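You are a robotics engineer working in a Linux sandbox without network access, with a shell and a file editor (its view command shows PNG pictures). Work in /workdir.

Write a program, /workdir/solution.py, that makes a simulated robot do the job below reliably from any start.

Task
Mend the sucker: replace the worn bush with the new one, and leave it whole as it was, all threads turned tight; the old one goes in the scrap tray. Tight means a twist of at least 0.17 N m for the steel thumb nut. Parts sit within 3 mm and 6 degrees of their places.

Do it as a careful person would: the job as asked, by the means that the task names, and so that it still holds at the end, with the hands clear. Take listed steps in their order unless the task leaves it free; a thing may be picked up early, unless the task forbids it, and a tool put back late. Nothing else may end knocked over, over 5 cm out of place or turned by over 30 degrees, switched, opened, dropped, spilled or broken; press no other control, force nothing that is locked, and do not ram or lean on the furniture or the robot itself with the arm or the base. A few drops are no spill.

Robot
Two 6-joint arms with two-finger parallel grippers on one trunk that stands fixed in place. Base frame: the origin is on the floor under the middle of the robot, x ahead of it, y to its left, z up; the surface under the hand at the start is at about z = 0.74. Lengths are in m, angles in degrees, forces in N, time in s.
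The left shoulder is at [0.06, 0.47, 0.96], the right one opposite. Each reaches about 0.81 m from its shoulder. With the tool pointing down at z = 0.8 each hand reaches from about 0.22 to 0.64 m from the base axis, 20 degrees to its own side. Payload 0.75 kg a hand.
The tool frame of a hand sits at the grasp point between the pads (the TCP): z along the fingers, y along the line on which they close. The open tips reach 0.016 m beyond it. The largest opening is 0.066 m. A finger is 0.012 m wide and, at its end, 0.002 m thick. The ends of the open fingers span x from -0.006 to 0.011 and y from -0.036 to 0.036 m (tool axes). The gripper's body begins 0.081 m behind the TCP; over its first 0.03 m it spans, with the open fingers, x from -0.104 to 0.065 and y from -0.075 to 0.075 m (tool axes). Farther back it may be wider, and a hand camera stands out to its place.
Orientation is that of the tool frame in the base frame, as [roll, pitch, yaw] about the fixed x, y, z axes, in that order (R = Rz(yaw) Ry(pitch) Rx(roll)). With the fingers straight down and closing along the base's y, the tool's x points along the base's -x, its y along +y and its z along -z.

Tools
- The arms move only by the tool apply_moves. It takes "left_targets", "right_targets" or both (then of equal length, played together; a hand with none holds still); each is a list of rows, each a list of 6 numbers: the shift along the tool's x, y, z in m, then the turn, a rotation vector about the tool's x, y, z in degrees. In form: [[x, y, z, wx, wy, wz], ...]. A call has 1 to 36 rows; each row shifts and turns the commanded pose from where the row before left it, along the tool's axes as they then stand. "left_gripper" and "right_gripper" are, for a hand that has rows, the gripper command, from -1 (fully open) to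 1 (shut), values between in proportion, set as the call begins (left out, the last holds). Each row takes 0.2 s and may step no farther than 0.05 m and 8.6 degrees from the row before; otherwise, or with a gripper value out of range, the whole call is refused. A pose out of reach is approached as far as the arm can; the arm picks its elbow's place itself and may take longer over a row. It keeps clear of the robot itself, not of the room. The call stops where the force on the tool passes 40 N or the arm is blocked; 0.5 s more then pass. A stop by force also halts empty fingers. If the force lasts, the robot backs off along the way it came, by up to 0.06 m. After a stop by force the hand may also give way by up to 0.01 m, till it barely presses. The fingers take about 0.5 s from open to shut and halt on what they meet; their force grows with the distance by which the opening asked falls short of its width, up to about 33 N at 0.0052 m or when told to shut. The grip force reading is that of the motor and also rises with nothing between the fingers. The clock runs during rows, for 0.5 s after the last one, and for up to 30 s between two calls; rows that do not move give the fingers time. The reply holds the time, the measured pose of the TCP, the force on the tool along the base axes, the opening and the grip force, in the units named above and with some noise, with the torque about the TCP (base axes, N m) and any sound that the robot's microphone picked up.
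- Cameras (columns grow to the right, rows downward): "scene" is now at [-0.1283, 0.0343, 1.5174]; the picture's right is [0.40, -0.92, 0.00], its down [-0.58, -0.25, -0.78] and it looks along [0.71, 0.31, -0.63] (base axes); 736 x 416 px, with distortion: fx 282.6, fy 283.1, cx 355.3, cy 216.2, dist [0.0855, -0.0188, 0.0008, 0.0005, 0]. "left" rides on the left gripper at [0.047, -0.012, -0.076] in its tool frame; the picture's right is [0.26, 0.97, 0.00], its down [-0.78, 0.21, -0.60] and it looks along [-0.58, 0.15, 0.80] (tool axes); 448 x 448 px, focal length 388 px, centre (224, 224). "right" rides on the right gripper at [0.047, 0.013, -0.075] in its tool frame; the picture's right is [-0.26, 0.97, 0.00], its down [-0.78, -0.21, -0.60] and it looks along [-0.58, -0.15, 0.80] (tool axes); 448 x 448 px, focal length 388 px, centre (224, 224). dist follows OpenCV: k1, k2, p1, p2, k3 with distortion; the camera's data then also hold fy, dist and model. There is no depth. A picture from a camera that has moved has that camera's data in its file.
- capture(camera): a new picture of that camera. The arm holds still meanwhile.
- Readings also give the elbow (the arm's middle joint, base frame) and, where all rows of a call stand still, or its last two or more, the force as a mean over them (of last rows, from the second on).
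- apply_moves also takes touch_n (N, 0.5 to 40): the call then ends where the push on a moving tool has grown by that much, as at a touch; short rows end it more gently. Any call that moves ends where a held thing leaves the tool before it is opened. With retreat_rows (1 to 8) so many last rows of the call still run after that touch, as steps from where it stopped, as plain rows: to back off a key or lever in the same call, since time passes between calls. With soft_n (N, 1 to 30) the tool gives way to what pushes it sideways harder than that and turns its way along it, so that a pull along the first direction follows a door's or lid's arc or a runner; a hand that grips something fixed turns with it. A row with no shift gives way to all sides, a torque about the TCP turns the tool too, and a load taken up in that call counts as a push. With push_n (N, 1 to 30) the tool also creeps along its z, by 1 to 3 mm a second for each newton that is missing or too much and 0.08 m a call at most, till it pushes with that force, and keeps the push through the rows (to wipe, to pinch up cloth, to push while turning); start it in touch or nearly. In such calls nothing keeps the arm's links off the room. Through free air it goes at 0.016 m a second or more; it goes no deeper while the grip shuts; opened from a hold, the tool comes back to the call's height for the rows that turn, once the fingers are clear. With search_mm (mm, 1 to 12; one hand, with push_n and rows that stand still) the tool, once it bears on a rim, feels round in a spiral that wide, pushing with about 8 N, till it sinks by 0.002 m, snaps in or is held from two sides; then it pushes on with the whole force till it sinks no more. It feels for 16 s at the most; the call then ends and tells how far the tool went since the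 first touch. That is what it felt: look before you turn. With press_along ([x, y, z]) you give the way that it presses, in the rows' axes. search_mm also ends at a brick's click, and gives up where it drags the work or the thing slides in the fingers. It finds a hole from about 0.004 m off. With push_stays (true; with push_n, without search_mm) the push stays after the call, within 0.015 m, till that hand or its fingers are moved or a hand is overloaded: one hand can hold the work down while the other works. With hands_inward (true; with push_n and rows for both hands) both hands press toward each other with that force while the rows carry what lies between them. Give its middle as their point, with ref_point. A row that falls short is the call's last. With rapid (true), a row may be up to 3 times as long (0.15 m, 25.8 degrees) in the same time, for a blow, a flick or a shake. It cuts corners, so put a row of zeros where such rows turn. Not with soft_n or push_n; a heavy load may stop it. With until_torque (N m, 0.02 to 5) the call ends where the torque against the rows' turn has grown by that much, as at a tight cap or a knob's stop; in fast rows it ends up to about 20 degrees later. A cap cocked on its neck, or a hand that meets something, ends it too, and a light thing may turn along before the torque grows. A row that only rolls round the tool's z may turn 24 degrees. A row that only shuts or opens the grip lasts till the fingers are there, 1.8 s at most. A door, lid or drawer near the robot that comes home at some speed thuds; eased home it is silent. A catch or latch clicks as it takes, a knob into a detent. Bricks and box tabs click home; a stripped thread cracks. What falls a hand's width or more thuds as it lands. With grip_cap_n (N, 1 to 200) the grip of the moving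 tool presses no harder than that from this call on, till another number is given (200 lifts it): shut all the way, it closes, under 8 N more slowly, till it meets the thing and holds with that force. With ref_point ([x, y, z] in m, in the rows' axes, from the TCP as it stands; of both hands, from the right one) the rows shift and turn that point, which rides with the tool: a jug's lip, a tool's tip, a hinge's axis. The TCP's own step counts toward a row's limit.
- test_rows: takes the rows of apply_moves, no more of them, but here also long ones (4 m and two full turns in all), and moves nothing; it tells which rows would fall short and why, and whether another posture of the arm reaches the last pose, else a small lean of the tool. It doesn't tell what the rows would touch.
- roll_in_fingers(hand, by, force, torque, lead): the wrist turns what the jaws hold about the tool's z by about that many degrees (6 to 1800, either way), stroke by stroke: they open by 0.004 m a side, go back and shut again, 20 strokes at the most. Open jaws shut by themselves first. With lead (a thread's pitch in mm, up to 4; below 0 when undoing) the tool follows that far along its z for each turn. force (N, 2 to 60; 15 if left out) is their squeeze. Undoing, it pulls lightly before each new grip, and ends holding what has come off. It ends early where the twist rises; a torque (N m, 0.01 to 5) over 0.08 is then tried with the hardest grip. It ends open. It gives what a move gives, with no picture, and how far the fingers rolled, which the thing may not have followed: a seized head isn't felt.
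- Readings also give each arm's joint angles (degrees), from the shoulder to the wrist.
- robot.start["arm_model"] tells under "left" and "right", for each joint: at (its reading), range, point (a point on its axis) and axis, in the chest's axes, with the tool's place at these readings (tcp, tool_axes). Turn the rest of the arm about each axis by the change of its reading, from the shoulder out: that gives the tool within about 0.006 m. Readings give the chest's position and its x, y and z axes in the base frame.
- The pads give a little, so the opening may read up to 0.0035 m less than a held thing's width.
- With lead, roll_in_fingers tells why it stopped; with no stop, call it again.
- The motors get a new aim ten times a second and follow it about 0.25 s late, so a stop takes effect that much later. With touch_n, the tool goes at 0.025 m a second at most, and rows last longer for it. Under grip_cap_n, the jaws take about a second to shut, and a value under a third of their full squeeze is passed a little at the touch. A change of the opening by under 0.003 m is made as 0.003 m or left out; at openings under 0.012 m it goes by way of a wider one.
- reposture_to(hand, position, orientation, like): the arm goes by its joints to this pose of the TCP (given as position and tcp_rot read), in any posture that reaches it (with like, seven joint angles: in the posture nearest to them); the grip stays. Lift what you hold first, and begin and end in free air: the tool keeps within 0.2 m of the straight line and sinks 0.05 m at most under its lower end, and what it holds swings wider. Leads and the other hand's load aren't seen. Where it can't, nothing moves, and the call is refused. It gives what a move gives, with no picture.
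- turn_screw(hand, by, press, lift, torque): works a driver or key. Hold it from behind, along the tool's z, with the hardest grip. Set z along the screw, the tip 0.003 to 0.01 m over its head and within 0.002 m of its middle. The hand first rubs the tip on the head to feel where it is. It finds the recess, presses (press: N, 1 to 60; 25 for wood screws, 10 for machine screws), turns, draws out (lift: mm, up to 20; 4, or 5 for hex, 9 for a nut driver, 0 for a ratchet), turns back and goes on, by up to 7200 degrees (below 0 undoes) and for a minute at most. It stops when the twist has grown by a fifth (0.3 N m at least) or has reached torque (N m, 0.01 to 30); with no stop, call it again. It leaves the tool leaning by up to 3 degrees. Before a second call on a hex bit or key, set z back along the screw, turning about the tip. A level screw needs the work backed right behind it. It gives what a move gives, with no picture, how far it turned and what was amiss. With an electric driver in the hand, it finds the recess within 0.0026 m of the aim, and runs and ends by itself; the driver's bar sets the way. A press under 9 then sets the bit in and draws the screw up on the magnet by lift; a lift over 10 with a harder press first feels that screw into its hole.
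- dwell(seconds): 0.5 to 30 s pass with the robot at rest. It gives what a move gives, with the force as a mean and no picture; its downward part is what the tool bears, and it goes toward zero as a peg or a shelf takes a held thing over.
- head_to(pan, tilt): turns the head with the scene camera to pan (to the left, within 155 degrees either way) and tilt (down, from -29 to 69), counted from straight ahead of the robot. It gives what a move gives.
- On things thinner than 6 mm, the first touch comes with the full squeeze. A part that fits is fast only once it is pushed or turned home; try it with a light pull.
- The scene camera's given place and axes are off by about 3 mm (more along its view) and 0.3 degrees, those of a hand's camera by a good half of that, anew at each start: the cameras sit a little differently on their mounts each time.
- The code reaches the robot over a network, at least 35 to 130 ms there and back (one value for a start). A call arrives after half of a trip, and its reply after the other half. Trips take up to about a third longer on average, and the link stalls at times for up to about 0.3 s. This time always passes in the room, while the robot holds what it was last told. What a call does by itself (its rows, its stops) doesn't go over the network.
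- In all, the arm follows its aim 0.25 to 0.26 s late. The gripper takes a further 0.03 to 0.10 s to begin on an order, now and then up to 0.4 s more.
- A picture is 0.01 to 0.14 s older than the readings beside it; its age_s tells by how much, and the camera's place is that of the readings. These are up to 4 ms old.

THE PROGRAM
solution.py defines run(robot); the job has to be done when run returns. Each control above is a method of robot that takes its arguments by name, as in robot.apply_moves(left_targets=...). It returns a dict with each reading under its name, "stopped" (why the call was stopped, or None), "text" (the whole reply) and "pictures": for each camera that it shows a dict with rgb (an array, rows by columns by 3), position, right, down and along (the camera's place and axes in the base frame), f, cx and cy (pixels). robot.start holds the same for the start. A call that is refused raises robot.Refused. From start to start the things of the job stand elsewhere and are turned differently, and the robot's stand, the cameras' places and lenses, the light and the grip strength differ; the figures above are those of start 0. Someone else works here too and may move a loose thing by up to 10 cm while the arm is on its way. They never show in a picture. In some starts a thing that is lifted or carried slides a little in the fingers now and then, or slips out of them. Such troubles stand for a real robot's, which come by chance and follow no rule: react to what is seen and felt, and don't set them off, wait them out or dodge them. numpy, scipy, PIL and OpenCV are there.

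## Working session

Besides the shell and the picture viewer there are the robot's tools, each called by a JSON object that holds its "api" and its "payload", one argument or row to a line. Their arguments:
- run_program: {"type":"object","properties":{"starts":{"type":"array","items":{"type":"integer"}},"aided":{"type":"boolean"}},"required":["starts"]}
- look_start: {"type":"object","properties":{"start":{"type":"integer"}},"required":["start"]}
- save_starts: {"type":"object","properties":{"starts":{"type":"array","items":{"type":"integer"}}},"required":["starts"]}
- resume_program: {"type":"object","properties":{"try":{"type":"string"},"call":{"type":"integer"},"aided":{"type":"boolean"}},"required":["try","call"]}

Start 0 reads:
clock: 0.0
left_position: [0.3524, 0.3012, 1.0436]
left_tcp_rot: [179.6, -0.8, 179.9]
left_ft_force: [-0.6, -0.6, 0.8]
left_torque: [0.01, 0.05, 0.02]
left_gripper_width: 0.0659
left_grip_force: 0.1
left_joint angles: [29.9, -3.4, 0.0, 97.2, 0.1, 87.2, 29.8]
left_elbow: [0.0958, 0.4491, 1.2628]
right_position: [0.2879, 0.007, 1.0026]
right_tcp_rot: [-179.1, -0.4, -179.8]
right_ft_force: [0.6, 0.3, -0.5]
right_torque: [-0.02, 0.02, -0.02]
right_gripper_width: 0.0659
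right_grip_force: 0.1
right_joint angles: [64.5, 39.4, 0.0, 41.5, 0.0, 100.2, 64.3]
right_elbow: [0.162, -0.257, 1.154]
chest position: [0.0001, 0.0002, 0.96]
chest axes: [[1.0, 0.0, 0.0], [0.0, 1.0, 0.0], [0.0, 0.0, 1.0]]
head pan, tilt: [23.6, 39.2]
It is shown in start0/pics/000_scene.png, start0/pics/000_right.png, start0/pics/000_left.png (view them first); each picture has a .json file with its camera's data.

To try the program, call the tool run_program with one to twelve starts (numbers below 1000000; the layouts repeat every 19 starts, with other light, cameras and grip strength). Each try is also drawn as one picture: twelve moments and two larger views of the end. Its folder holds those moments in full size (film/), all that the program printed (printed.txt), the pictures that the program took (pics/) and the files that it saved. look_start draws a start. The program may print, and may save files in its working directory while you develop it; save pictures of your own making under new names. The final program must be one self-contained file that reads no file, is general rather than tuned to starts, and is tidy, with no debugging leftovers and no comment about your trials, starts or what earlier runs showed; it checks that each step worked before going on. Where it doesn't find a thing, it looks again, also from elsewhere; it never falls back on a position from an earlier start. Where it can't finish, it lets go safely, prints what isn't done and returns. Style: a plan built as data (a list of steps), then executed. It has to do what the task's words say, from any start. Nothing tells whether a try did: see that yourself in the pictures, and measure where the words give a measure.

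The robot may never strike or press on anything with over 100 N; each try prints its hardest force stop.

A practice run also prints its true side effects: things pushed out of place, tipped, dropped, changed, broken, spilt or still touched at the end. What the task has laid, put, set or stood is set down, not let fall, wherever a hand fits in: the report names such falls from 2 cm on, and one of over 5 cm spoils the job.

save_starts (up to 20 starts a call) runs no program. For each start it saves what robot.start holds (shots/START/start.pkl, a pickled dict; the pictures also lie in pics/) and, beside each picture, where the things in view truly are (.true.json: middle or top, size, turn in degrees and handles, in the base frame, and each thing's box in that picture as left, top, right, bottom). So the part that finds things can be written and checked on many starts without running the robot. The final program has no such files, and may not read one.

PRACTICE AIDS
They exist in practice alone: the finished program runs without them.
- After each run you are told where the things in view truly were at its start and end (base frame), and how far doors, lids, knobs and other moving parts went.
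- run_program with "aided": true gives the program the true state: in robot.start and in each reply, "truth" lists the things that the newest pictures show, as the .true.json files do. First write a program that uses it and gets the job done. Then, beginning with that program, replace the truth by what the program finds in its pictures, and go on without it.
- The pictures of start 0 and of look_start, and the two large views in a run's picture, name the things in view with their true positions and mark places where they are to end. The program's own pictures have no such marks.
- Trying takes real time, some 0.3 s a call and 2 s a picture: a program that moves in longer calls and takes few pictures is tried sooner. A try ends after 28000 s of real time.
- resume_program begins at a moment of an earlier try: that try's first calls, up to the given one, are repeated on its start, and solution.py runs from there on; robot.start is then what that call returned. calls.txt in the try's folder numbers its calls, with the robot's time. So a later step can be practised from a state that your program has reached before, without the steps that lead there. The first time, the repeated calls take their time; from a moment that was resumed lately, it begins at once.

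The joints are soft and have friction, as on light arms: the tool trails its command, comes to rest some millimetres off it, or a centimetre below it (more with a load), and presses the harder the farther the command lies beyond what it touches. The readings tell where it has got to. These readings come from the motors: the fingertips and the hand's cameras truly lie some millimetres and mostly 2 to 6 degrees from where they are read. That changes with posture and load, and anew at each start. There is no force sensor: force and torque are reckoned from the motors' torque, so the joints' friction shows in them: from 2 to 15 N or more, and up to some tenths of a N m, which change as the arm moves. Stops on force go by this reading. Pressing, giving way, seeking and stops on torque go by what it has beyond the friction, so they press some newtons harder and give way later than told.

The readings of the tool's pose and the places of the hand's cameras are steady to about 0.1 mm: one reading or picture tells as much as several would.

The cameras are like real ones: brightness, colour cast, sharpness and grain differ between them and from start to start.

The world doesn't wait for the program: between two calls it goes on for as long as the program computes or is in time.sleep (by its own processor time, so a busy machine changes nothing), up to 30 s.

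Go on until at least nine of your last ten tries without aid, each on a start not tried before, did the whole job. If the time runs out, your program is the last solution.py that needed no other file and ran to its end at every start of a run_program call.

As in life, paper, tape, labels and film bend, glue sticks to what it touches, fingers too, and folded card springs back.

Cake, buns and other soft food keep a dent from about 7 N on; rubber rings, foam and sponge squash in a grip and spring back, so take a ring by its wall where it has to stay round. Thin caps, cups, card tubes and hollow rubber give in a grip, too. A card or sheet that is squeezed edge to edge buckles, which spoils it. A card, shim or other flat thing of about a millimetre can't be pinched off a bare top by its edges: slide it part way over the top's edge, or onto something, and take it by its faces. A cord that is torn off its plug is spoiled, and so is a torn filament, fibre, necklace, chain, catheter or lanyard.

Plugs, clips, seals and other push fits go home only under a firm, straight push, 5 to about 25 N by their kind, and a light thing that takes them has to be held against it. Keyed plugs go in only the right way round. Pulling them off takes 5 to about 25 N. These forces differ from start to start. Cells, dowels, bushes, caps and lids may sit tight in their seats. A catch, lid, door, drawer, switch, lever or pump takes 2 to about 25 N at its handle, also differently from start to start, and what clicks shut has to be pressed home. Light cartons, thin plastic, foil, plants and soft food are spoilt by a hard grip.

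```bash
cd /workdir; ls -laR . | head -50; cat start0/pics/*.json; nproc; free -g
```

```text
.:
total 16
drwxr-xr-x  4 agent agent 4096 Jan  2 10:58 .
drwxr-xr-x 22 root  root  4096 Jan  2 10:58 ..
drwxr-xr-x  2 agent agent 4096 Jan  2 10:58 pics
drwxr-xr-x  3 agent agent 4096 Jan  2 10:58 start0

./pics:
total 8
drwxr-xr-x 2 agent agent 4096 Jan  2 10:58 .
drwxr-xr-x 4 agent agent 4096 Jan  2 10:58 ..

./start0:
total 12
drwxr-xr-x 3 agent agent 4096 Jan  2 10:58 .
drwxr-xr-x 4 agent agent 4096 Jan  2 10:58 ..
drwxr-xr-x 2 agent agent 4096 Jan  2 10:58 pics

./start0/pics:
total 936
drwxr-xr-x 2 agent agent   4096 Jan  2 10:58 .
drwxr-xr-x 3 agent agent   4096 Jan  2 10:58 ..
-rw-r--r-- 1 agent agent    196 Jan  1  1970 000_left.json
-rw-r--r-- 1 agent agent 252303 Jan  1  1970 000_left.png
-rw-r--r-- 1 agent agent    200 Jan  1  1970 000_right.json
-rw-r--r-- 1 agent agent 264990 Jan  1  1970 000_right.png
-rw-r--r-- 1 agent agent    277 Jan  1  1970 000_scene.json
-rw-r--r-- 1 agent agent 415687 Jan  1  1970 000_scene.png
{"position": [0.307, 0.2882, 1.1197], "right": [-0.2534, 0.9673, 0.0112], "down": [0.7856, 0.199, 0.5859], "along": [0.5644, 0.1573, -0.8103], "f": 388.0, "cx": 224.0, "cy": 224.0, "age_s": 0.026}{"position": [0.2415, 0.0218, 1.0791], "right": [0.2538, 0.9671, -0.0172], "down": [0.7815, -0.1946, 0.5929], "along": [0.5701, -0.1639, -0.8051], "f": 388.0, "cx": 224.0, "cy": 224.0, "age_s": 0.025}{"position": [-0.1283, 0.0343, 1.5174], "right": [0.4002, -0.9164, 0.0], "down": [-0.5787, -0.2527, -0.7754], "along": [0.7106, 0.3103, -0.6315], "f": 282.6, "cx": 355.3, "cy": 216.2, "fy": 283.1, "dist": [0.0855, -0.0188, 0.0008, 0.0005, 0], "model": "radial", "age_s": 0.029}2
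               total        used        free      shared  buff/cache   available
Mem:               3           0           3           0           0           3
Swap:              0           0           0
```

View /workdir/start0/pics/000_scene.png

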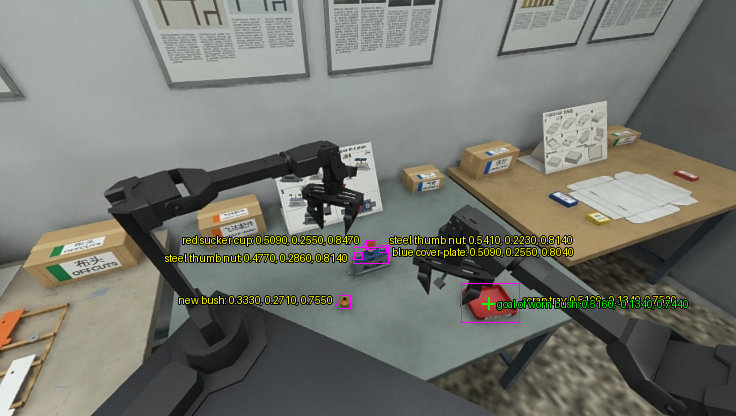

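View /workdir/start0/pics/000_right.png

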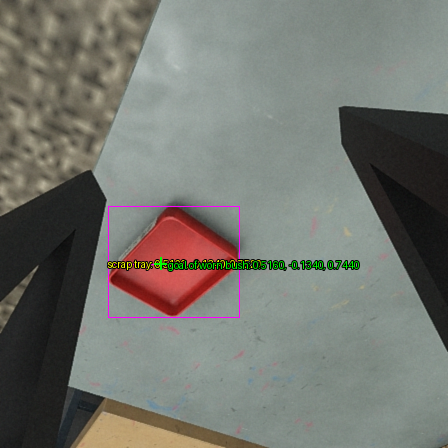

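View /workdir/start0/pics/000_left.png

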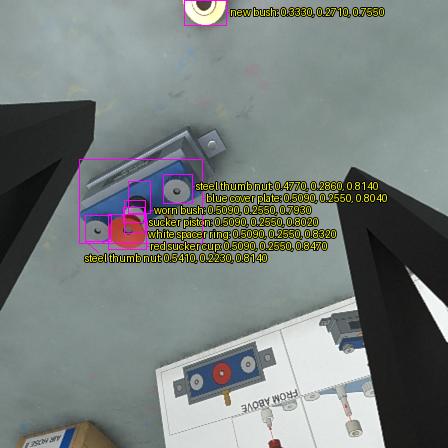

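{"api": "save_starts", "payload": {
  "starts": [0,1,2,3,4,5,6,7,8,9,10,11,12,13,14,15,16,17,18]
}}

```text
shots/0: start.pkl, pics/000_scene.true.json, pics/000_right.true.json, pics/000_left.true.json
shots/1: start.pkl, pics/000_scene.true.json, pics/000_right.true.json, pics/000_left.true.json
shots/2: start.pkl, pics/000_scene.true.json, pics/000_right.true.json, pics/000_left.true.json
shots/3: start.pkl, pics/000_scene.true.json, pics/000_right.true.json, pics/000_left.true.json
shots/4: start.pkl, pics/000_scene.true.json, pics/000_right.true.json, pics/000_left.true.json
shots/5: start.pkl, pics/000_scene.true.json, pics/000_right.true.json, pics/000_left.true.json
shots/6: start.pkl, pics/000_scene.true.json, pics/000_right.true.json, pics/000_left.true.json
shots/7: start.pkl, pics/000_scene.true.json, pics/000_right.true.json, pics/000_left.true.json
shots/8: start.pkl, pics/000_scene.true.json, pics/000_right.true.json, pics/000_left.true.json
shots/9: start.pkl, pics/000_scene.true.json, pics/000_right.true.json, pics/000_left.true.json
shots/10: start.pkl, pics/000_scene.true.json, pics/000_right.true.json, pics/000_left.true.json
shots/11: start.pkl, pics/000_scene.true.json, pics/000_right.true.json, pics/000_left.true.json
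shots/12: start.pkl, pics/000_scene.true.json, pics/000_right.true.json, pics/000_left.true.json
shots/13: start.pkl, pics/000_scene.true.json, pics/000_right.true.json, pics/000_left.true.json
shots/14: start.pkl, pics/000_scene.true.json, pics/000_right.true.json, pics/000_left.true.json
shots/15: start.pkl, pics/000_scene.true.json, pics/000_right.true.json, pics/000_left.true.json
shots/16: start.pkl, pics/000_scene.true.json, pics/000_right.true.json, pics/000_left.true.json
shots/17: start.pkl, pics/000_scene.true.json, pics/000_right.true.json, pics/000_left.true.json
shots/18: start.pkl, pics/000_scene.true.json, pics/000_right.true.json, pics/000_left.true.json
```

```bash
cd /workdir; ls -R shots | head -40; cat shots/0/pics/*.true.json; python3 -c "
import pickle
d=pickle.load(open('shots/0/start.pkl','rb'))
for k,v in d.items():
    if k!='pictures': print(k,':',v)
for k,v in d['pictures'].items(): print(k,{a:(b if a!='rgb' else b.shape) for a,b in v.items()})
"
```

```text
shots:
0
1
10
11
12
13
14
15
16
17
18
2
3
4
5
6
7
8
9

shots/0:
pics
start.pkl

shots/0/pics:
000_left.json
000_left.png
000_left.true.json
000_right.json
000_right.png
000_right.true.json
000_scene.json
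000_scene.png
000_scene.true.json

shots/1:
pics
start.pkl

{"time_s": 0.0, "things": [{"name": "sucker piston", "centre": [0.509, 0.255, 0.802], "size": [0.024, 0.024, 0.093], "yaw": -45.0, "tilt": 0, "foot_top_z": [0.756, 0.849], "box": [124, 200, 145, 233]}, {"name": "new bush", "centre": [0.333, 0.271, 0.755], "size": [0.034, 0.032, 0.03], "yaw": 20.0, "tilt": 0, "foot_top_z": [0.74, 0.77], "box": [184, 0, 226, 25]}, {"name": "blue cover plate", "centre": [0.509, 0.255, 0.804], "size": [0.116, 0.038, 0.008], "yaw": -45.0, "tilt": 0, "foot_top_z": [0.8, 0.808], "box": [79, 159, 202, 243]}, {"name": "white spacer ring", "centre": [0.509, 0.255, 0.832], "size": [0.018, 0.017, 0.013], "yaw": -45.0, "tilt": 0, "foot_top_z": [0.825, 0.838], "box": [123, 207, 144, 222]}, {"name": "steel thumb nut", "centre": [0.477, 0.286, 0.814], "size": [0.024, 0.024, 0.012], "yaw": -45.0, "tilt": 0, "foot_top_z": [0.808, 0.82], "box": [163, 174, 192, 203]}, {"name": "steel thumb nut", "centre": [0.541, 0.223, 0.814], "size": [0.024, 0.024, 0.012], "yaw": -45.0, "tilt": 0, "foot_top_z": [0.808, 0.82], "box": [85, 215, 111, 241]}, {"name": "red sucker cup", "centre": [0.509, 0.255, 0.847], "size": [0.032, 0.032, 0.017], "yaw": -45.0, "tilt": 0, "foot_top_z": [0.839, 0.856], "box": [108, 214, 146, 249]}, {"name": "worn bush", "centre": [0.509, 0.255, 0.793], "size": [0.034, 0.032, 0.03], "yaw": -45.0, "tilt": 0, "foot_top_z": [0.778, 0.808], "box": [128, 181, 150, 213]}, {"name": "scrap tray", "top": [0.516, -0.134, 0.744], "size": [0.12, 0.09], "yaw": -56.0}, {"name": "scrap tray", "centre": [0.516, -0.134, 0.752], "size": [0.13, 0.1, 0.025], "yaw": -56.0, "tilt": 0, "foot_top_z": [0.74, 0.765]}]}{"time_s": 0.0, "things": [{"name": "sucker piston", "centre": [0.509, 0.255, 0.802], "size":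 [0.024, 0.024, 0.093], "yaw": -45.0, "tilt": 0, "foot_top_z": [0.756, 0.849]}, {"name": "new bush", "centre": [0.333, 0.271, 0.755], "size": [0.034, 0.032, 0.03], "yaw": 20.0, "tilt": 0, "foot_top_z": [0.74, 0.77]}, {"name": "blue cover plate", "centre": [0.509, 0.255, 0.804], "size": [0.116, 0.038, 0.008], "yaw": -45.0, "tilt": 0, "foot_top_z": [0.8, 0.808]}, {"name": "white spacer ring", "centre": [0.509, 0.255, 0.832], "size": [0.018, 0.017, 0.013], "yaw": -45.0, "tilt": 0, "foot_top_z": [0.825, 0.838]}, {"name": "steel thumb nut", "centre": [0.477, 0.286, 0.814], "size": [0.024, 0.024, 0.012], "yaw": -45.0, "tilt": 0, "foot_top_z": [0.808, 0.82]}, {"name": "steel thumb nut", "centre": [0.541, 0.223, 0.814], "size": [0.024, 0.024, 0.012], "yaw": -45.0, "tilt": 0, "foot_top_z": [0.808, 0.82]}, {"name": "red sucker cup", "centre": [0.509, 0.255, 0.847], "size": [0.032, 0.032, 0.017], "yaw": -45.0, "tilt": 0, "foot_top_z": [0.839, 0.856]}, {"name": "worn bush", "centre": [0.509, 0.255, 0.793], "size": [0.034, 0.032, 0.03], "yaw": -45.0, "tilt": 0, "foot_top_z": [0.778, 0.808]}, {"name": "scrap tray", "top": [0.516, -0.134, 0.744], "size": [0.12, 0.09], "yaw": -56.0}, {"name": "scrap tray", "centre": [0.516, -0.134, 0.752], "size": [0.13, 0.1, 0.025], "yaw": -56.0, "tilt": 0, "foot_top_z": [0.74, 0.765], "box": [108, 206, 239, 317]}]}{"time_s": 0.0, "things": [{"name": "sucker piston", "centre": [0.509, 0.255, 0.802], "size": [0.024, 0.024, 0.093], "yaw": -45.0, "tilt": 0, "foot_top_z": [0.756, 0.849]}, {"name": "new bush", "centre": [0.333, 0.271, 0.755], "size": [0.034, 0.032, 0.03], "yaw": 20.0, "tilt": 0, "foot_top_z": [0.74, 0.77], "box": [339, 295, 350, 308]}, {"name": "blue cover plate", "centre": [0.509, 0.255, 0.804], "size": [0.116, 0.038, 0.008], "yaw": -45.0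, "tilt": 0, "foot_top_z": [0.8, 0.808], "box": [353, 247, 388, 263]}, {"name": "white spacer ring", "centre": [0.509, 0.255, 0.832], "size": [0.018, 0.017, 0.013], "yaw": -45.0, "tilt": 0, "foot_top_z": [0.825, 0.838]}, {"name": "steel thumb nut", "centre": [0.477, 0.286, 0.814], "size": [0.024, 0.024, 0.012], "yaw": -45.0, "tilt": 0, "foot_top_z": [0.808, 0.82], "box": [354, 252, 362, 259]}, {"name": "steel thumb nut", "centre": [0.541, 0.223, 0.814], "size": [0.024, 0.024, 0.012], "yaw": -45.0, "tilt": 0, "foot_top_z": [0.808, 0.82], "box": [379, 245, 386, 252]}, {"name": "red sucker cup", "centre": [0.509, 0.255, 0.847], "size": [0.032, 0.032, 0.017], "yaw": -45.0, "tilt": 0, "foot_top_z": [0.839, 0.856], "box": [366, 240, 375, 249]}, {"name": "worn bush", "centre": [0.509, 0.255, 0.793], "size": [0.034, 0.032, 0.03], "yaw": -45.0, "tilt": 0, "foot_top_z": [0.778, 0.808]}, {"name": "scrap tray", "top": [0.516, -0.134, 0.744], "size": [0.12, 0.09], "yaw": -56.0}, {"name": "scrap tray", "centre": [0.516, -0.134, 0.752], "size": [0.13, 0.1, 0.025], "yaw": -56.0, "tilt": 0, "foot_top_z": [0.74, 0.765], "box": [461, 283, 519, 322]}]}stopped : None
text : clock: 0.0
left_position: [0.3524, 0.3012, 1.0436]
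left_tcp_rot: [179.6, -0.8, 179.9]
left_ft_force: [-0.6, -0.6, 0.8]
left_torque: [0.01, 0.05, 0.02]
left_gripper_width: 0.0659
left_grip_force: 0.1
left_joint angles: [29.9, -3.4, 0.0, 97.2, 0.1, 87.2, 29.8]
left_elbow: [0.0958, 0.4491, 1.2628]
right_position: [0.2879, 0.007, 1.0026]
right_tcp_rot: [-179.1, -0.4, -179.8]
right_ft_force: [0.6, 0.3, -0.5]
right_torque: [-0.02, 0.02, -0.02]
right_gripper_width: 0.0659
right_grip_force: 0.1
right_joint angles: [64.5, 39.4, 0.0, 41.5, 0.0, 100.2, 64.3]
right_elbow: [0.162, -0.257, 1.154]
chest position: [0.0001, 0.0002, 0.96]
chest axes: [[1.0, 0.0, 0.0], [0.0, 1.0, 0.0], [0.0, 0.0, 1.0]]
head pan, tilt: [23.6, 39.2]
clock : 0.0
left_position : [0.3524, 0.3012, 1.0436]
left_tcp_rot : [179.6, -0.8, 179.9]
left_ft_force : [-0.6, -0.6, 0.8]
left_torque : [0.01, 0.05, 0.02]
left_gripper_width : 0.0659
left_grip_force : 0.1
left_joint angles : [29.9, -3.4, 0.0, 97.2, 0.1, 87.2, 29.8]
left_elbow : [0.0958, 0.4491, 1.2628]
right_position : [0.2879, 0.007, 1.0026]
right_tcp_rot : [-179.1, -0.4, -179.8]
right_ft_force : [0.6, 0.3, -0.5]
right_torque : [-0.02, 0.02, -0.02]
right_gripper_width : 0.0659
right_grip_force : 0.1
right_joint angles : [64.5, 39.4, 0.0, 41.5, 0.0, 100.2, 64.3]
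right_elbow : [0.162, -0.257, 1.154]
chest position : [0.0001, 0.0002, 0.96]
chest axes : [[1.0, 0.0, 0.0], [0.0, 1.0, 0.0], [0.0, 0.0, 1.0]]
head pan, tilt : [23.6, 39.2]
arm_model : {'left': {'at': [29.94, -3.43, 0.01, 97.19, 0.09, 87.17, 29.79], 'range': [[-175.0, 175.0], [-104.0, 70.0], [0.0, 0.0], [2.0, 178.0], [-175.0, 175.0], [-105.0, 126.0], [-175.0, 175.0]], 'point': [[0.06, 0.47, -0.0481], [0.06, 0.47, 0.0], [0.06, 0.47, 0.0], [0.0959, 0.4493, 0.303], [0.2689, 0.3497, 0.2899], [0.3553, 0.2999, 0.2834], [0.3538, 0.3006, 0.1786]], 'axis': [[0.0, 0.0, -1.0], [0.4991, 0.8665, 0.0], [0.0, 0.0, 0.0], [0.4991, 0.8665, 0.0], [-0.8647, 0.498, 0.0656], [0.499, 0.8666, -0.0016], [0.0149, -0.0067, 0.9999]], 'slides': [False, False, False, False, False, False, False], 'tcp': [0.3524, 0.3012, 0.0836], 'tool_axes': [[-0.9999, 0.0018, 0.0141], [0.0019, 1.0, 0.0067], [-0.0141, 0.0067, -0.9999]]}, 'right': {'at': [64.45, 39.35, 0.01, 41.46, 0.04, 100.23, 64.25], 'range': [[-175.0, 175.0], [-104.0, 70.0], [0.0, 0.0], [2.0, 178.0], [-175.0, 175.0], [-105.0, 126.0], [-175.0, 175.0]], 'point': [[0.06, -0.47, -0.048], [0.06, -0.47, 0.0], [0.06, -0.47, 0.0], [0.1619, -0.2568, 0.1942], [0.247, -0.0787, 0.2261], [0.2896, 0.0104, 0.2421], [0.2887, 0.0087, 0.1374]], 'axis': [[0.0, 0.0, 1.0], [-0.9022, 0.4313, 0.0], [0.0, 0.0, 0.0], [-0.9022, 0.4313, 0.0], [0.4257, 0.8907, 0.1597], [-0.9023, 0.4312, 0.0007], [-0.0085, -0.0162, -0.9998]], 'slides': [False, False, False, False, False, False, False], 'tcp': [0.288, 0.0071, 0.0424], 'tool_axes': [[-1.0, -0.0028, 0.0077], [-0.0029, 0.9999, -0.0161], [-0.0077, -0.0162, -0.9998]]}}
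scene {'position': array([-0.1283,  0.0343,  1.5174]), 'right': array([ 0.4002, -0.9164,  0.    ]), 'down': array([-0.5787, -0.2527, -0.7754]), 'along': array([ 0.7106,  0.3103, -0.6315]), 'f': 282.6, 'cx': 355.3, 'cy': 216.2, 'fy': 283.1, 'dist': array([ 0.0855, -0.0188,  0.0008,  0.0005,  0.    ]), 'model': 'radial', 'age_s': 0.029, 'rgb': (416, 736, 3)}
right {'position': array([0.2415, 0.0218, 1.0791]), 'right': array([ 0.2538,  0.9671, -0.0172]), 'down': array([ 0.7815, -0.1946,  0.5929]), 'along': array([ 0.5701, -0.1639, -0.8051]), 'f': 388.0, 'cx': 224.0, 'cy': 224.0, 'age_s': 0.025, 'rgb': (448, 448, 3)}
left {'position': array([0.307 , 0.2882, 1.1197]), 'right': array([-0.2534,  0.9673,  0.0112]), 'down': array([0.7856, 0.199 , 0.5859]), 'along': array([ 0.5644,  0.1573, -0.8103]), 'f': 388.0, 'cx': 224.0, 'cy': 224.0, 'age_s': 0.026, 'rgb': (448, 448, 3)}
```

```bash
cd /workdir; mkdir -p v; cat > mont.py <<'E'
import sys, numpy as np
from PIL import Image, ImageDraw
def mont(files,out,cols=3,scale=1.0,crop=None):
    ims=[]
    for f in files:
        im=Image.open(f).convert('RGB')
        if crop: im=im.crop(crop)
        im=im.resize((int(im.width*scale),int(im.height*scale)),Image.LANCZOS)
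        ImageDraw.Draw(im).text((3,3),'/'.join(f.split('/')[-3:]),fill=(255,255,0))
        ims.append(im)
    w=max(i.width for i in ims);h=max(i.height for i in ims)
    rows=(len(ims)+cols-1)//cols
    M=Image.new('RGB',(w*cols,h*rows))
    for k,i in enumerate(ims): M.paste(i,((k%cols)*w,(k//cols)*h))
    M.save(out)
if __name__=='__main__':
    mont(sys.argv[4:],sys.argv[1],int(sys.argv[2]),float(sys.argv[3]))
E
python3 mont.py v/a.png 3 0.9 shots/{1,2,3,4,5,6,7,8,9}/pics/000_scene.png
python3 - <<'E'
import json,pickle,numpy as np
for s in range(19):
    t=json.load(open(f'shots/{s}/pics/000_scene.true.json'))['things']
    d=pickle.load(open(f'shots/{s}/start.pkl','rb'))
    print(s,d['left_position'],d['right_position'],d['chest position'],d['head pan, tilt'])
    for x in t:
        if 'centre' in x: print('    ',x['name'],x['centre'],x['size'],x['yaw'],x['foot_top_z'], 'box' in x)
    if s>3: break
E
```

```text
0 [0.3524, 0.3012, 1.0436] [0.2879, 0.007, 1.0026] [0.0001, 0.0002, 0.96] [23.6, 39.2]
     sucker piston [0.509, 0.255, 0.802] [0.024, 0.024, 0.093] -45.0 [0.756, 0.849] False
     new bush [0.333, 0.271, 0.755] [0.034, 0.032, 0.03] 20.0 [0.74, 0.77] True
     blue cover plate [0.509, 0.255, 0.804] [0.116, 0.038, 0.008] -45.0 [0.8, 0.808] True
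     white spacer ring [0.509, 0.255, 0.832] [0.018, 0.017, 0.013] -45.0 [0.825, 0.838] False
     steel thumb nut [0.477, 0.286, 0.814] [0.024, 0.024, 0.012] -45.0 [0.808, 0.82] True
     steel thumb nut [0.541, 0.223, 0.814] [0.024, 0.024, 0.012] -45.0 [0.808, 0.82] True
     red sucker cup [0.509, 0.255, 0.847] [0.032, 0.032, 0.017] -45.0 [0.839, 0.856] True
     worn bush [0.509, 0.255, 0.793] [0.034, 0.032, 0.03] -45.0 [0.778, 0.808] False
     scrap tray [0.516, -0.134, 0.752] [0.13, 0.1, 0.025] -56.0 [0.74, 0.765] True
1 [0.413, 0.3611, 1.0238] [0.3436, -0.0751, 0.9821] [0.0001, -0.0, 0.9599] [-11.0, 52.7]
     new bush [0.515, 0.053, 0.755] [0.034, 0.032, 0.03] 96.0 [0.74, 0.77] True
     blue cover plate [0.54, 0.17, 0.804] [0.116, 0.038, 0.008] -90.0 [0.8, 0.808] True
     steel thumb nut [0.54, 0.215, 0.814] [0.024, 0.024, 0.012] -90.0 [0.808, 0.82] True
     steel thumb nut [0.54, 0.125, 0.814] [0.024, 0.024, 0.012] -90.0 [0.808, 0.82] True
     red sucker cup [0.54, 0.17, 0.847] [0.032, 0.032, 0.017] -90.0 [0.839, 0.856] True
     scrap tray [0.27, -0.11, 0.752] [0.13, 0.1, 0.025] -101.0 [0.74, 0.765] True
2 [0.371, 0.3776, 1.0391] [0.3523, -0.0252, 1.0173] [0.0003, 0.0001, 0.9601] [16.3, 39.3]
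     new bush [0.337, 0.218, 0.755] [0.034, 0.032, 0.03] -172.0 [0.74, 0.77] True
     blue cover plate [0.509, 0.255, 0.804] [0.116, 0.038, 0.008] -45.0 [0.8, 0.808] True
     steel thumb nut [0.477, 0.286, 0.814] [0.024, 0.024, 0.012] -45.0 [0.808, 0.82] True
     steel thumb nut [0.541, 0.223, 0.814] [0.024, 0.024, 0.012] -45.0 [0.808, 0.82] True
     red sucker cup [0.509, 0.255, 0.847] [0.032, 0.032, 0.017] -45.0 [0.839, 0.856] True
     scrap tray [0.516, -0.134, 0.752] [0.13, 0.1, 0.025] -56.0 [0.74, 0.765] True
     leaflet [0.746, 0.383, 0.873] [0.42, 0.193, 0.265] -57.0 [0.74, 1.005] True
3 [0.3068, 0.1758, 1.082] [0.2844, -0.0478, 1.0567] [-0.0, 0.0002, 0.96] [8.5, 55.2]
     sucker piston [0.54, 0.12, 0.802] [0.024, 0.024, 0.093] -90.0 [0.756, 0.849] False
     new bush [0.574, 0.238, 0.755] [0.034, 0.032, 0.03] -24.0 [0.74, 0.77] True
     blue cover plate [0.54, 0.12, 0.804] [0.116, 0.038, 0.008] -90.0 [0.8, 0.808] True
     white spacer ring [0.54, 0.12, 0.832] [0.018, 0.017, 0.013] -90.0 [0.825, 0.838] False
     steel thumb nut [0.54, 0.165, 0.814] [0.024, 0.024, 0.012] -90.0 [0.808, 0.82] True
     steel thumb nut [0.54, 0.075, 0.814] [0.024, 0.024, 0.012] -90.0 [0.808, 0.82] True
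     red sucker cup [0.54, 0.12, 0.847] [0.032, 0.032, 0.017] -90.0 [0.839, 0.856] True
     worn bush [0.54, 0.12, 0.793] [0.034, 0.032, 0.03] -90.0 [0.778, 0.808] True
     scrap tray [0.27, -0.16, 0.752] [0.13, 0.1, 0.025] -101.0 [0.74, 0.765] True
4 [0.4192, 0.3985, 1.0842] [0.3409, -0.0858, 0.982] [0.0001, -0.0, 0.9598] [12.6, 46.2]
     new bush [0.662, 0.236, 0.755] [0.034, 0.032, 0.03] -79.0 [0.74, 0.77] True
     blue cover plate [0.54, 0.17, 0.804] [0.116, 0.038, 0.008] -90.0 [0.8, 0.808] True
     steel thumb nut [0.54, 0.215, 0.814] [0.024, 0.024, 0.012] -90.0 [0.808, 0.82] True
     steel thumb nut [0.54, 0.125, 0.814] [0.024, 0.024, 0.012] -90.0 [0.808, 0.82] True
     red sucker cup [0.54, 0.17, 0.847] [0.032, 0.032, 0.017] -90.0 [0.839, 0.856] True
     scrap tray [0.27, -0.11, 0.752] [0.13, 0.1, 0.025] -101.0 [0.74, 0.765] True
```

View /workdir/v/a.png

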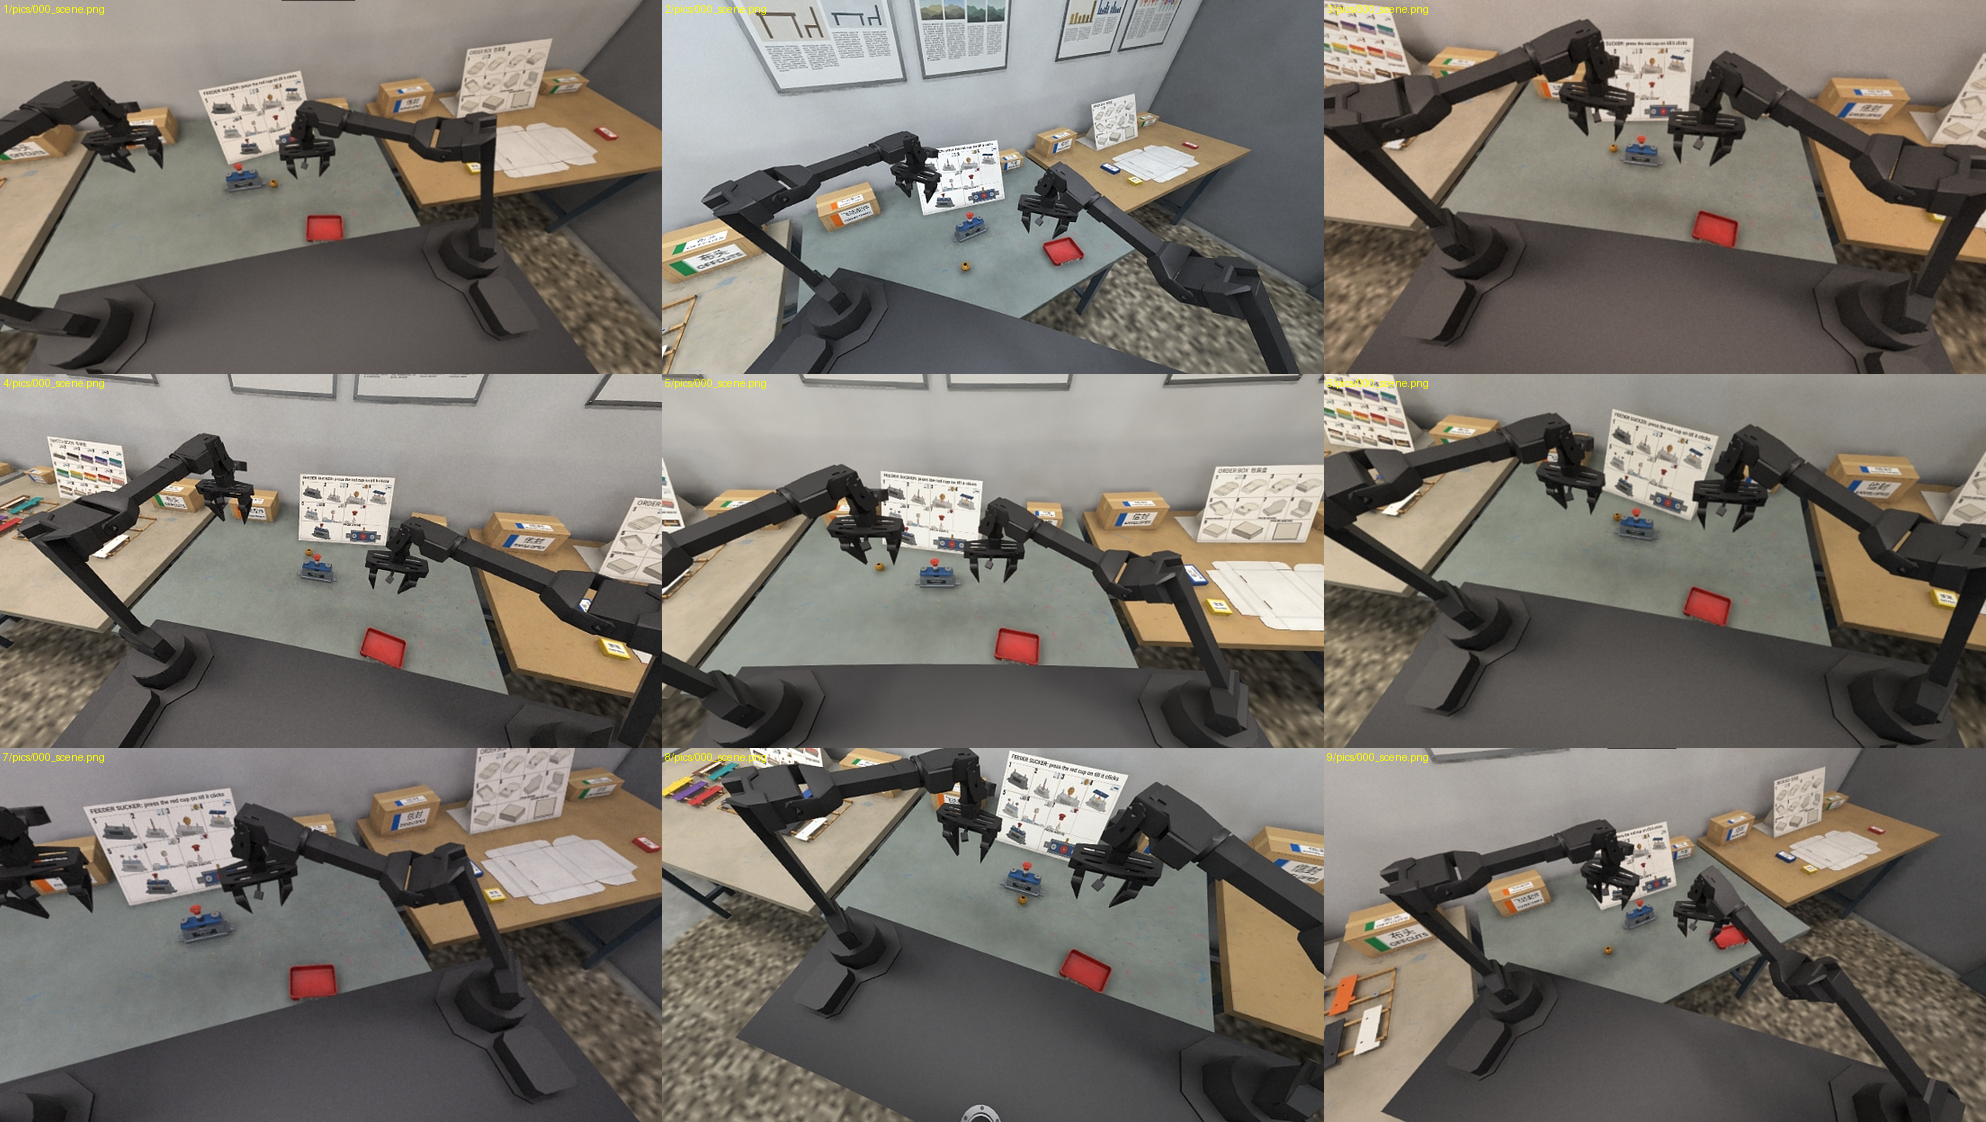

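```bash
cd /workdir; python3 - <<'E'
import json,pickle,numpy as np
for s in range(19):
    T={}
    for c in ['scene','left','right']:
        for x in json.load(open(f'shots/{s}/pics/000_{c}.true.json'))['things']:
            if 'centre' in x: T[x['name']]=x
    d=pickle.load(open(f'shots/{s}/start.pkl','rb'))
    g=lambda n:(T[n]['centre'],T[n]['yaw']) if n in T else None
    print(s,'plate',g('blue cover plate'),'new',g('new bush'),'tray',g('scrap tray'),'leaf',g('leaflet'), [ (k,v['size']) for k,v in T.items() if k in('white spacer ring','red sucker cup')])
E
python3 mont.py v/a.png 5 0.85 shots/{1,2,3,4,5,6,7,8,9,10,11,12,13,14,15}/pics/000_left.png
```

```text
0 plate ([0.509, 0.255, 0.804], -45.0) new ([0.333, 0.271, 0.755], 20.0) tray ([0.516, -0.134, 0.752], -56.0) leaf None [('white spacer ring', [0.018, 0.017, 0.013]), ('red sucker cup', [0.032, 0.032, 0.017])]
1 plate ([0.54, 0.17, 0.804], -90.0) new ([0.515, 0.053, 0.755], 96.0) tray ([0.27, -0.11, 0.752], -101.0) leaf None [('red sucker cup', [0.032, 0.032, 0.017])]
2 plate ([0.509, 0.255, 0.804], -45.0) new ([0.337, 0.218, 0.755], -172.0) tray ([0.516, -0.134, 0.752], -56.0) leaf ([0.746, 0.383, 0.873], -57.0) [('red sucker cup', [0.032, 0.032, 0.017])]
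3 plate ([0.54, 0.12, 0.804], -90.0) new ([0.574, 0.238, 0.755], -24.0) tray ([0.27, -0.16, 0.752], -101.0) leaf None [('white spacer ring', [0.018, 0.017, 0.013]), ('red sucker cup', [0.032, 0.032, 0.017])]
4 plate ([0.54, 0.17, 0.804], -90.0) new ([0.662, 0.236, 0.755], -79.0) tray ([0.27, -0.11, 0.752], -101.0) leaf None [('red sucker cup', [0.032, 0.032, 0.017])]
5 plate ([0.54, 0.17, 0.804], -90.0) new ([0.608, 0.408, 0.755], 48.0) tray ([0.27, -0.11, 0.752], -101.0) leaf None [('white spacer ring', [0.018, 0.017, 0.013]), ('red sucker cup', [0.032, 0.032, 0.017])]
6 plate ([0.54, 0.17, 0.804], -90.0) new ([0.599, 0.261, 0.755], -88.0) tray ([0.27, -0.11, 0.752], -101.0) leaf None [('red sucker cup', [0.032, 0.032, 0.017])]
7 plate ([0.54, 0.17, 0.804], -90.0) new None tray ([0.27, -0.11, 0.752], -101.0) leaf None [('white spacer ring', [0.018, 0.017, 0.013]), ('red sucker cup', [0.032, 0.032, 0.017])]
8 plate ([0.54, 0.12, 0.804], -90.0) new ([0.472, 0.1, 0.755], 139.0) tray ([0.27, -0.16, 0.752], -101.0) leaf None [('white spacer ring', [0.018, 0.017, 0.013]), ('red sucker cup', [0.032, 0.032, 0.017])]
9 plate ([0.58, 0.255, 0.804], -45.0) new ([0.372, 0.324, 0.755], 66.0) tray ([0.587, -0.134, 0.752], -56.0) leaf None [('white spacer ring', [0.018, 0.017, 0.013]), ('red sucker cup', [0.032, 0.032, 0.017])]
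10 plate ([0.54, 0.17, 0.804], -90.0) new ([0.644, 0.201, 0.755], 26.0) tray ([0.27, -0.11, 0.752], -101.0) leaf None [('white spacer ring', [0.018, 0.017, 0.013]), ('red sucker cup', [0.032, 0.032, 0.017])]
11 plate ([0.54, 0.17, 0.804], -90.0) new ([0.601, 0.119, 0.755], 163.0) tray ([0.27, -0.11, 0.752], -101.0) leaf None [('red sucker cup', [0.032, 0.032, 0.017])]
12 plate ([0.54, 0.12, 0.804], -90.0) new ([0.555, 0.252, 0.755], 111.0) tray ([0.27, -0.16, 0.752], -101.0) leaf None [('white spacer ring', [0.018, 0.017, 0.013]), ('red sucker cup', [0.032, 0.032, 0.017])]
13 plate ([0.59, 0.22, 0.804], -90.0) new ([0.492, 0.171, 0.755], -142.0) tray ([0.32, -0.06, 0.752], -101.0) leaf None [('red sucker cup', [0.032, 0.032, 0.017])]
14 plate ([0.509, 0.255, 0.804], -45.0) new ([0.331, 0.201, 0.755], -157.0) tray ([0.516, -0.134, 0.752], -56.0) leaf ([0.726, 0.406, 0.873], -46.0) [('red sucker cup', [0.032, 0.032, 0.017])]
15 plate ([0.54, 0.17, 0.804], -90.0) new ([0.605, 0.106, 0.755], -56.0) tray ([0.27, -0.11, 0.752], -101.0) leaf None [('white spacer ring', [0.018, 0.017, 0.013]), ('red sucker cup', [0.032, 0.032, 0.017])]
16 plate ([0.54, 0.12, 0.804], -90.0) new ([0.457, 0.131, 0.755], 26.0) tray ([0.27, -0.16, 0.752], -101.0) leaf None [('white spacer ring', [0.018, 0.017, 0.013]), ('red sucker cup', [0.032, 0.032, 0.017])]
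17 plate ([0.54, 0.17, 0.804], -90.0) new ([0.621, 0.075, 0.755], 72.0) tray ([0.487, 0.043, 0.752], -56.0) leaf None [('red sucker cup', [0.032, 0.032, 0.017])]
18 plate ([0.54, 0.17, 0.804], -90.0) new ([0.609, 0.305, 0.755], 20.0) tray ([0.27, -0.11, 0.752], -101.0) leaf None [('white spacer ring', [0.018, 0.017, 0.013]), ('red sucker cup', [0.032, 0.032, 0.017])]
```

View /workdir/v/a.png

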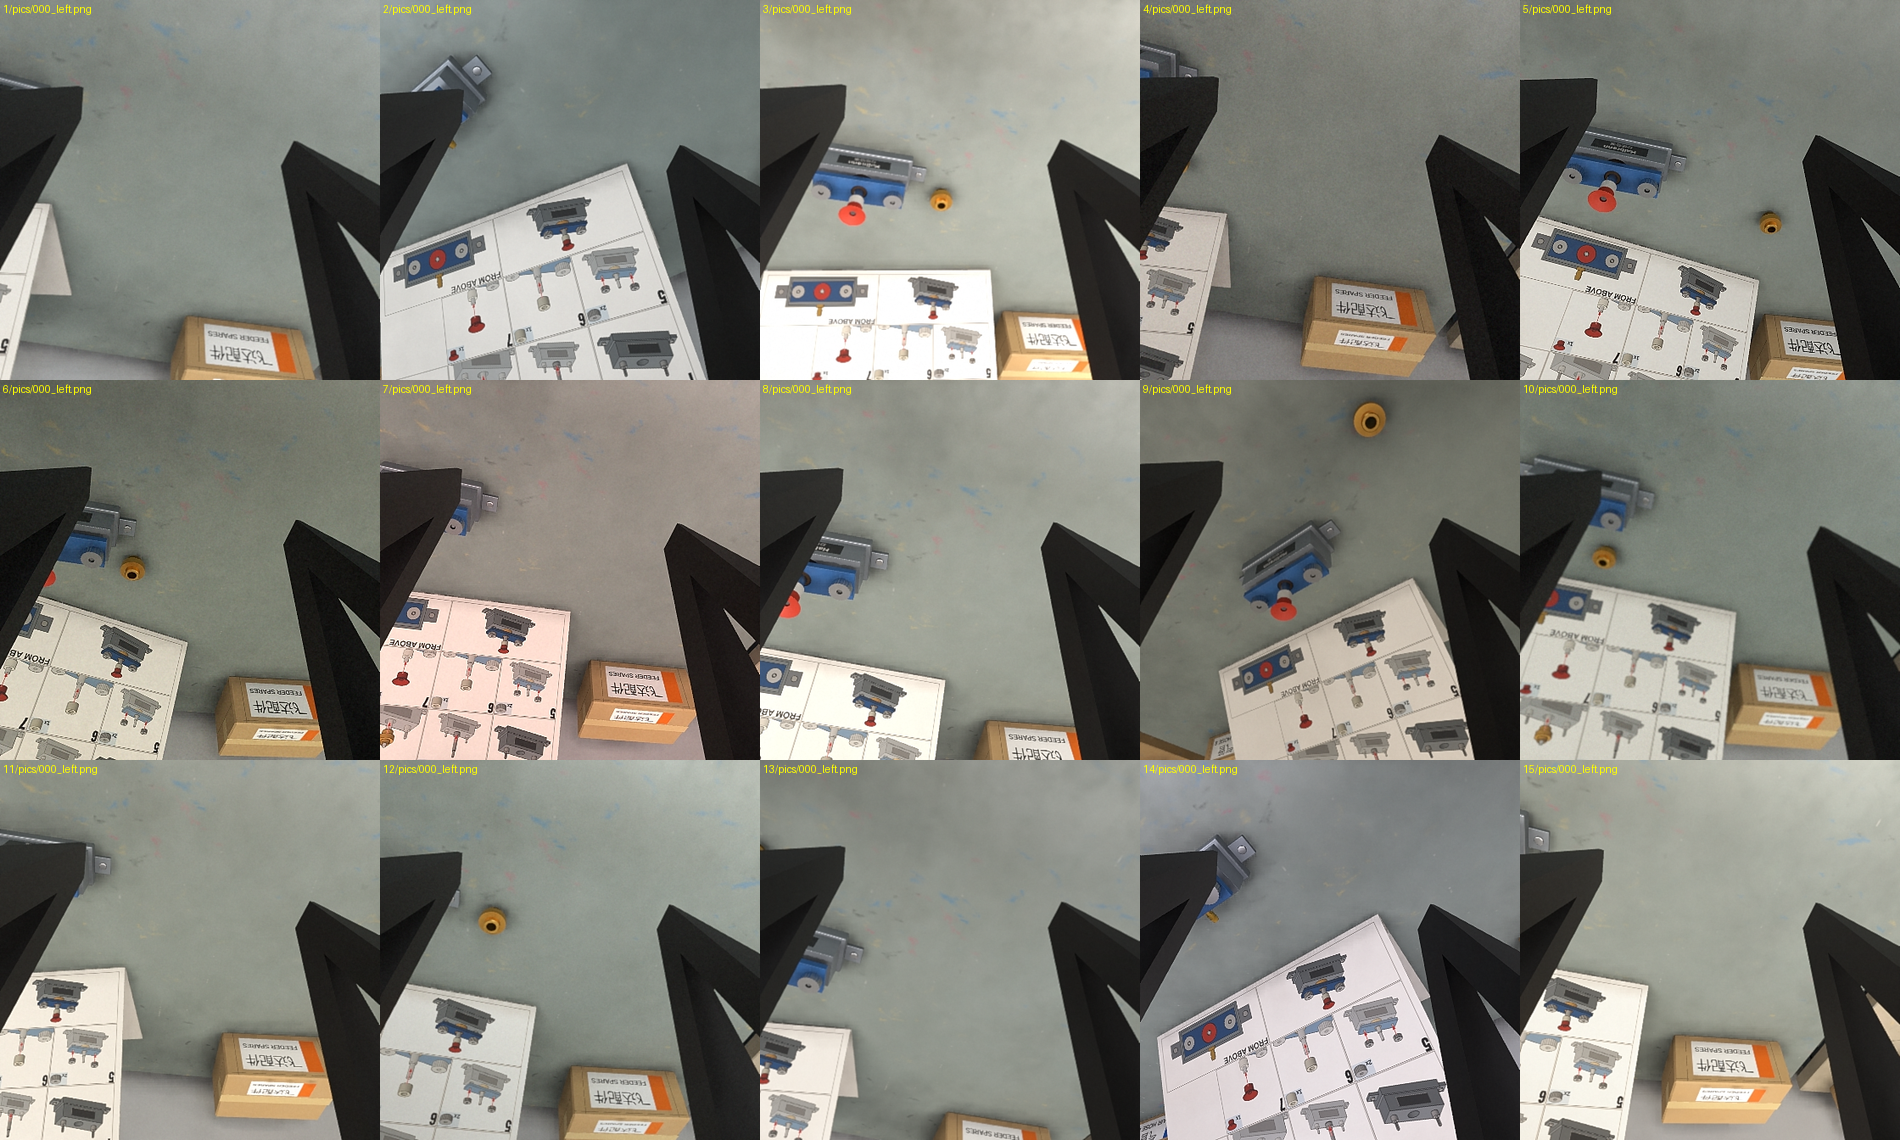

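```bash
cd /workdir; cat > solution.py <<'E'
import numpy as np, pickle, json
from scipy.spatial.transform import Rotation as Rot
def rpy(a): return Rot.from_euler('xyz',a,degrees=True).as_matrix()
class Arm:
    def __init__(s,robot,side):
        s.r=robot;s.side=side;s.last=robot.start
        s.p,s.R=s.read()
    def read(s):
        return np.array(s.last[s.side+'_position']),rpy(s.last[s.side+'_tcp_rot'])
    def go(s,p,R,step=0.03,**kw):
        p=np.array(p,float)
        rv=Rot.from_matrix(s.R.T@R).as_rotvec()
        n=max(1,int(np.ceil(max(np.linalg.norm(p-s.p)/step,np.degrees(np.linalg.norm(rv))/8))))
        rows=[];Rc=s.R
        for i in range(n):
            rows.append(list(Rc.T@(p-s.p)/n)+list(np.degrees(rv)/n)); Rc=Rc@Rot.from_rotvec(rv/n).as_matrix()
        s.last=s.r.apply_moves(**{s.side+'_targets':rows},**kw)
        s.p,s.R=p,R
        a,b=s.read()
        print('go',np.round(p,4),'err',np.round((a-p)*1000,1),np.round(np.degrees(Rot.from_matrix(b@R.T).as_rotvec()),2),s.last['stopped'],list(s.last['pictures']))
        return s.last
def down(yaw,tilt=0):
    return rpy([0,0,yaw])@rpy([0,-tilt,0])@np.diag([-1.,1,-1])
def run(robot):
    L=Arm(robot,'left')
    print(robot.start['text'])
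    r=L.go([0.45,0.25,1.0],down(20,25)); print(r['text'])
    r=robot.capture(camera='left'); print(r['text']); print(r.keys()); print(r.get('truth'))
    L.go([0.56,0.28,0.96],down(30,35)); robot.capture(camera='left')
    L.go([0.60,0.22,0.96],down(30,35)); robot.capture(camera='left')
    L.go([0.56,0.34,0.96],down(30,35)); robot.capture(camera='left')
    L.go([0.50,0.25,0.96],down(45,0)); robot.capture(camera='left')
    L.go([0.49,0.24,0.90],down(45,0)); robot.capture(camera='left')
    L.go([0.509,0.255,0.89],down(45,0)); robot.capture(camera='left')
    L.go([0.44,0.19,0.86],down(45,0)); robot.capture(camera='left')
    L.go([0.44,0.19,0.81],down(45,20)); robot.capture(camera='left')
    L.go([0.33,0.27,0.85],down(0,0)); robot.capture(camera='left')
    L.go([0.30,0.27,0.79],down(0,0)); robot.capture(camera='left')
    L.go([0.30,0.27,0.9],down(0,0))
E
```

```text
(no output)
```

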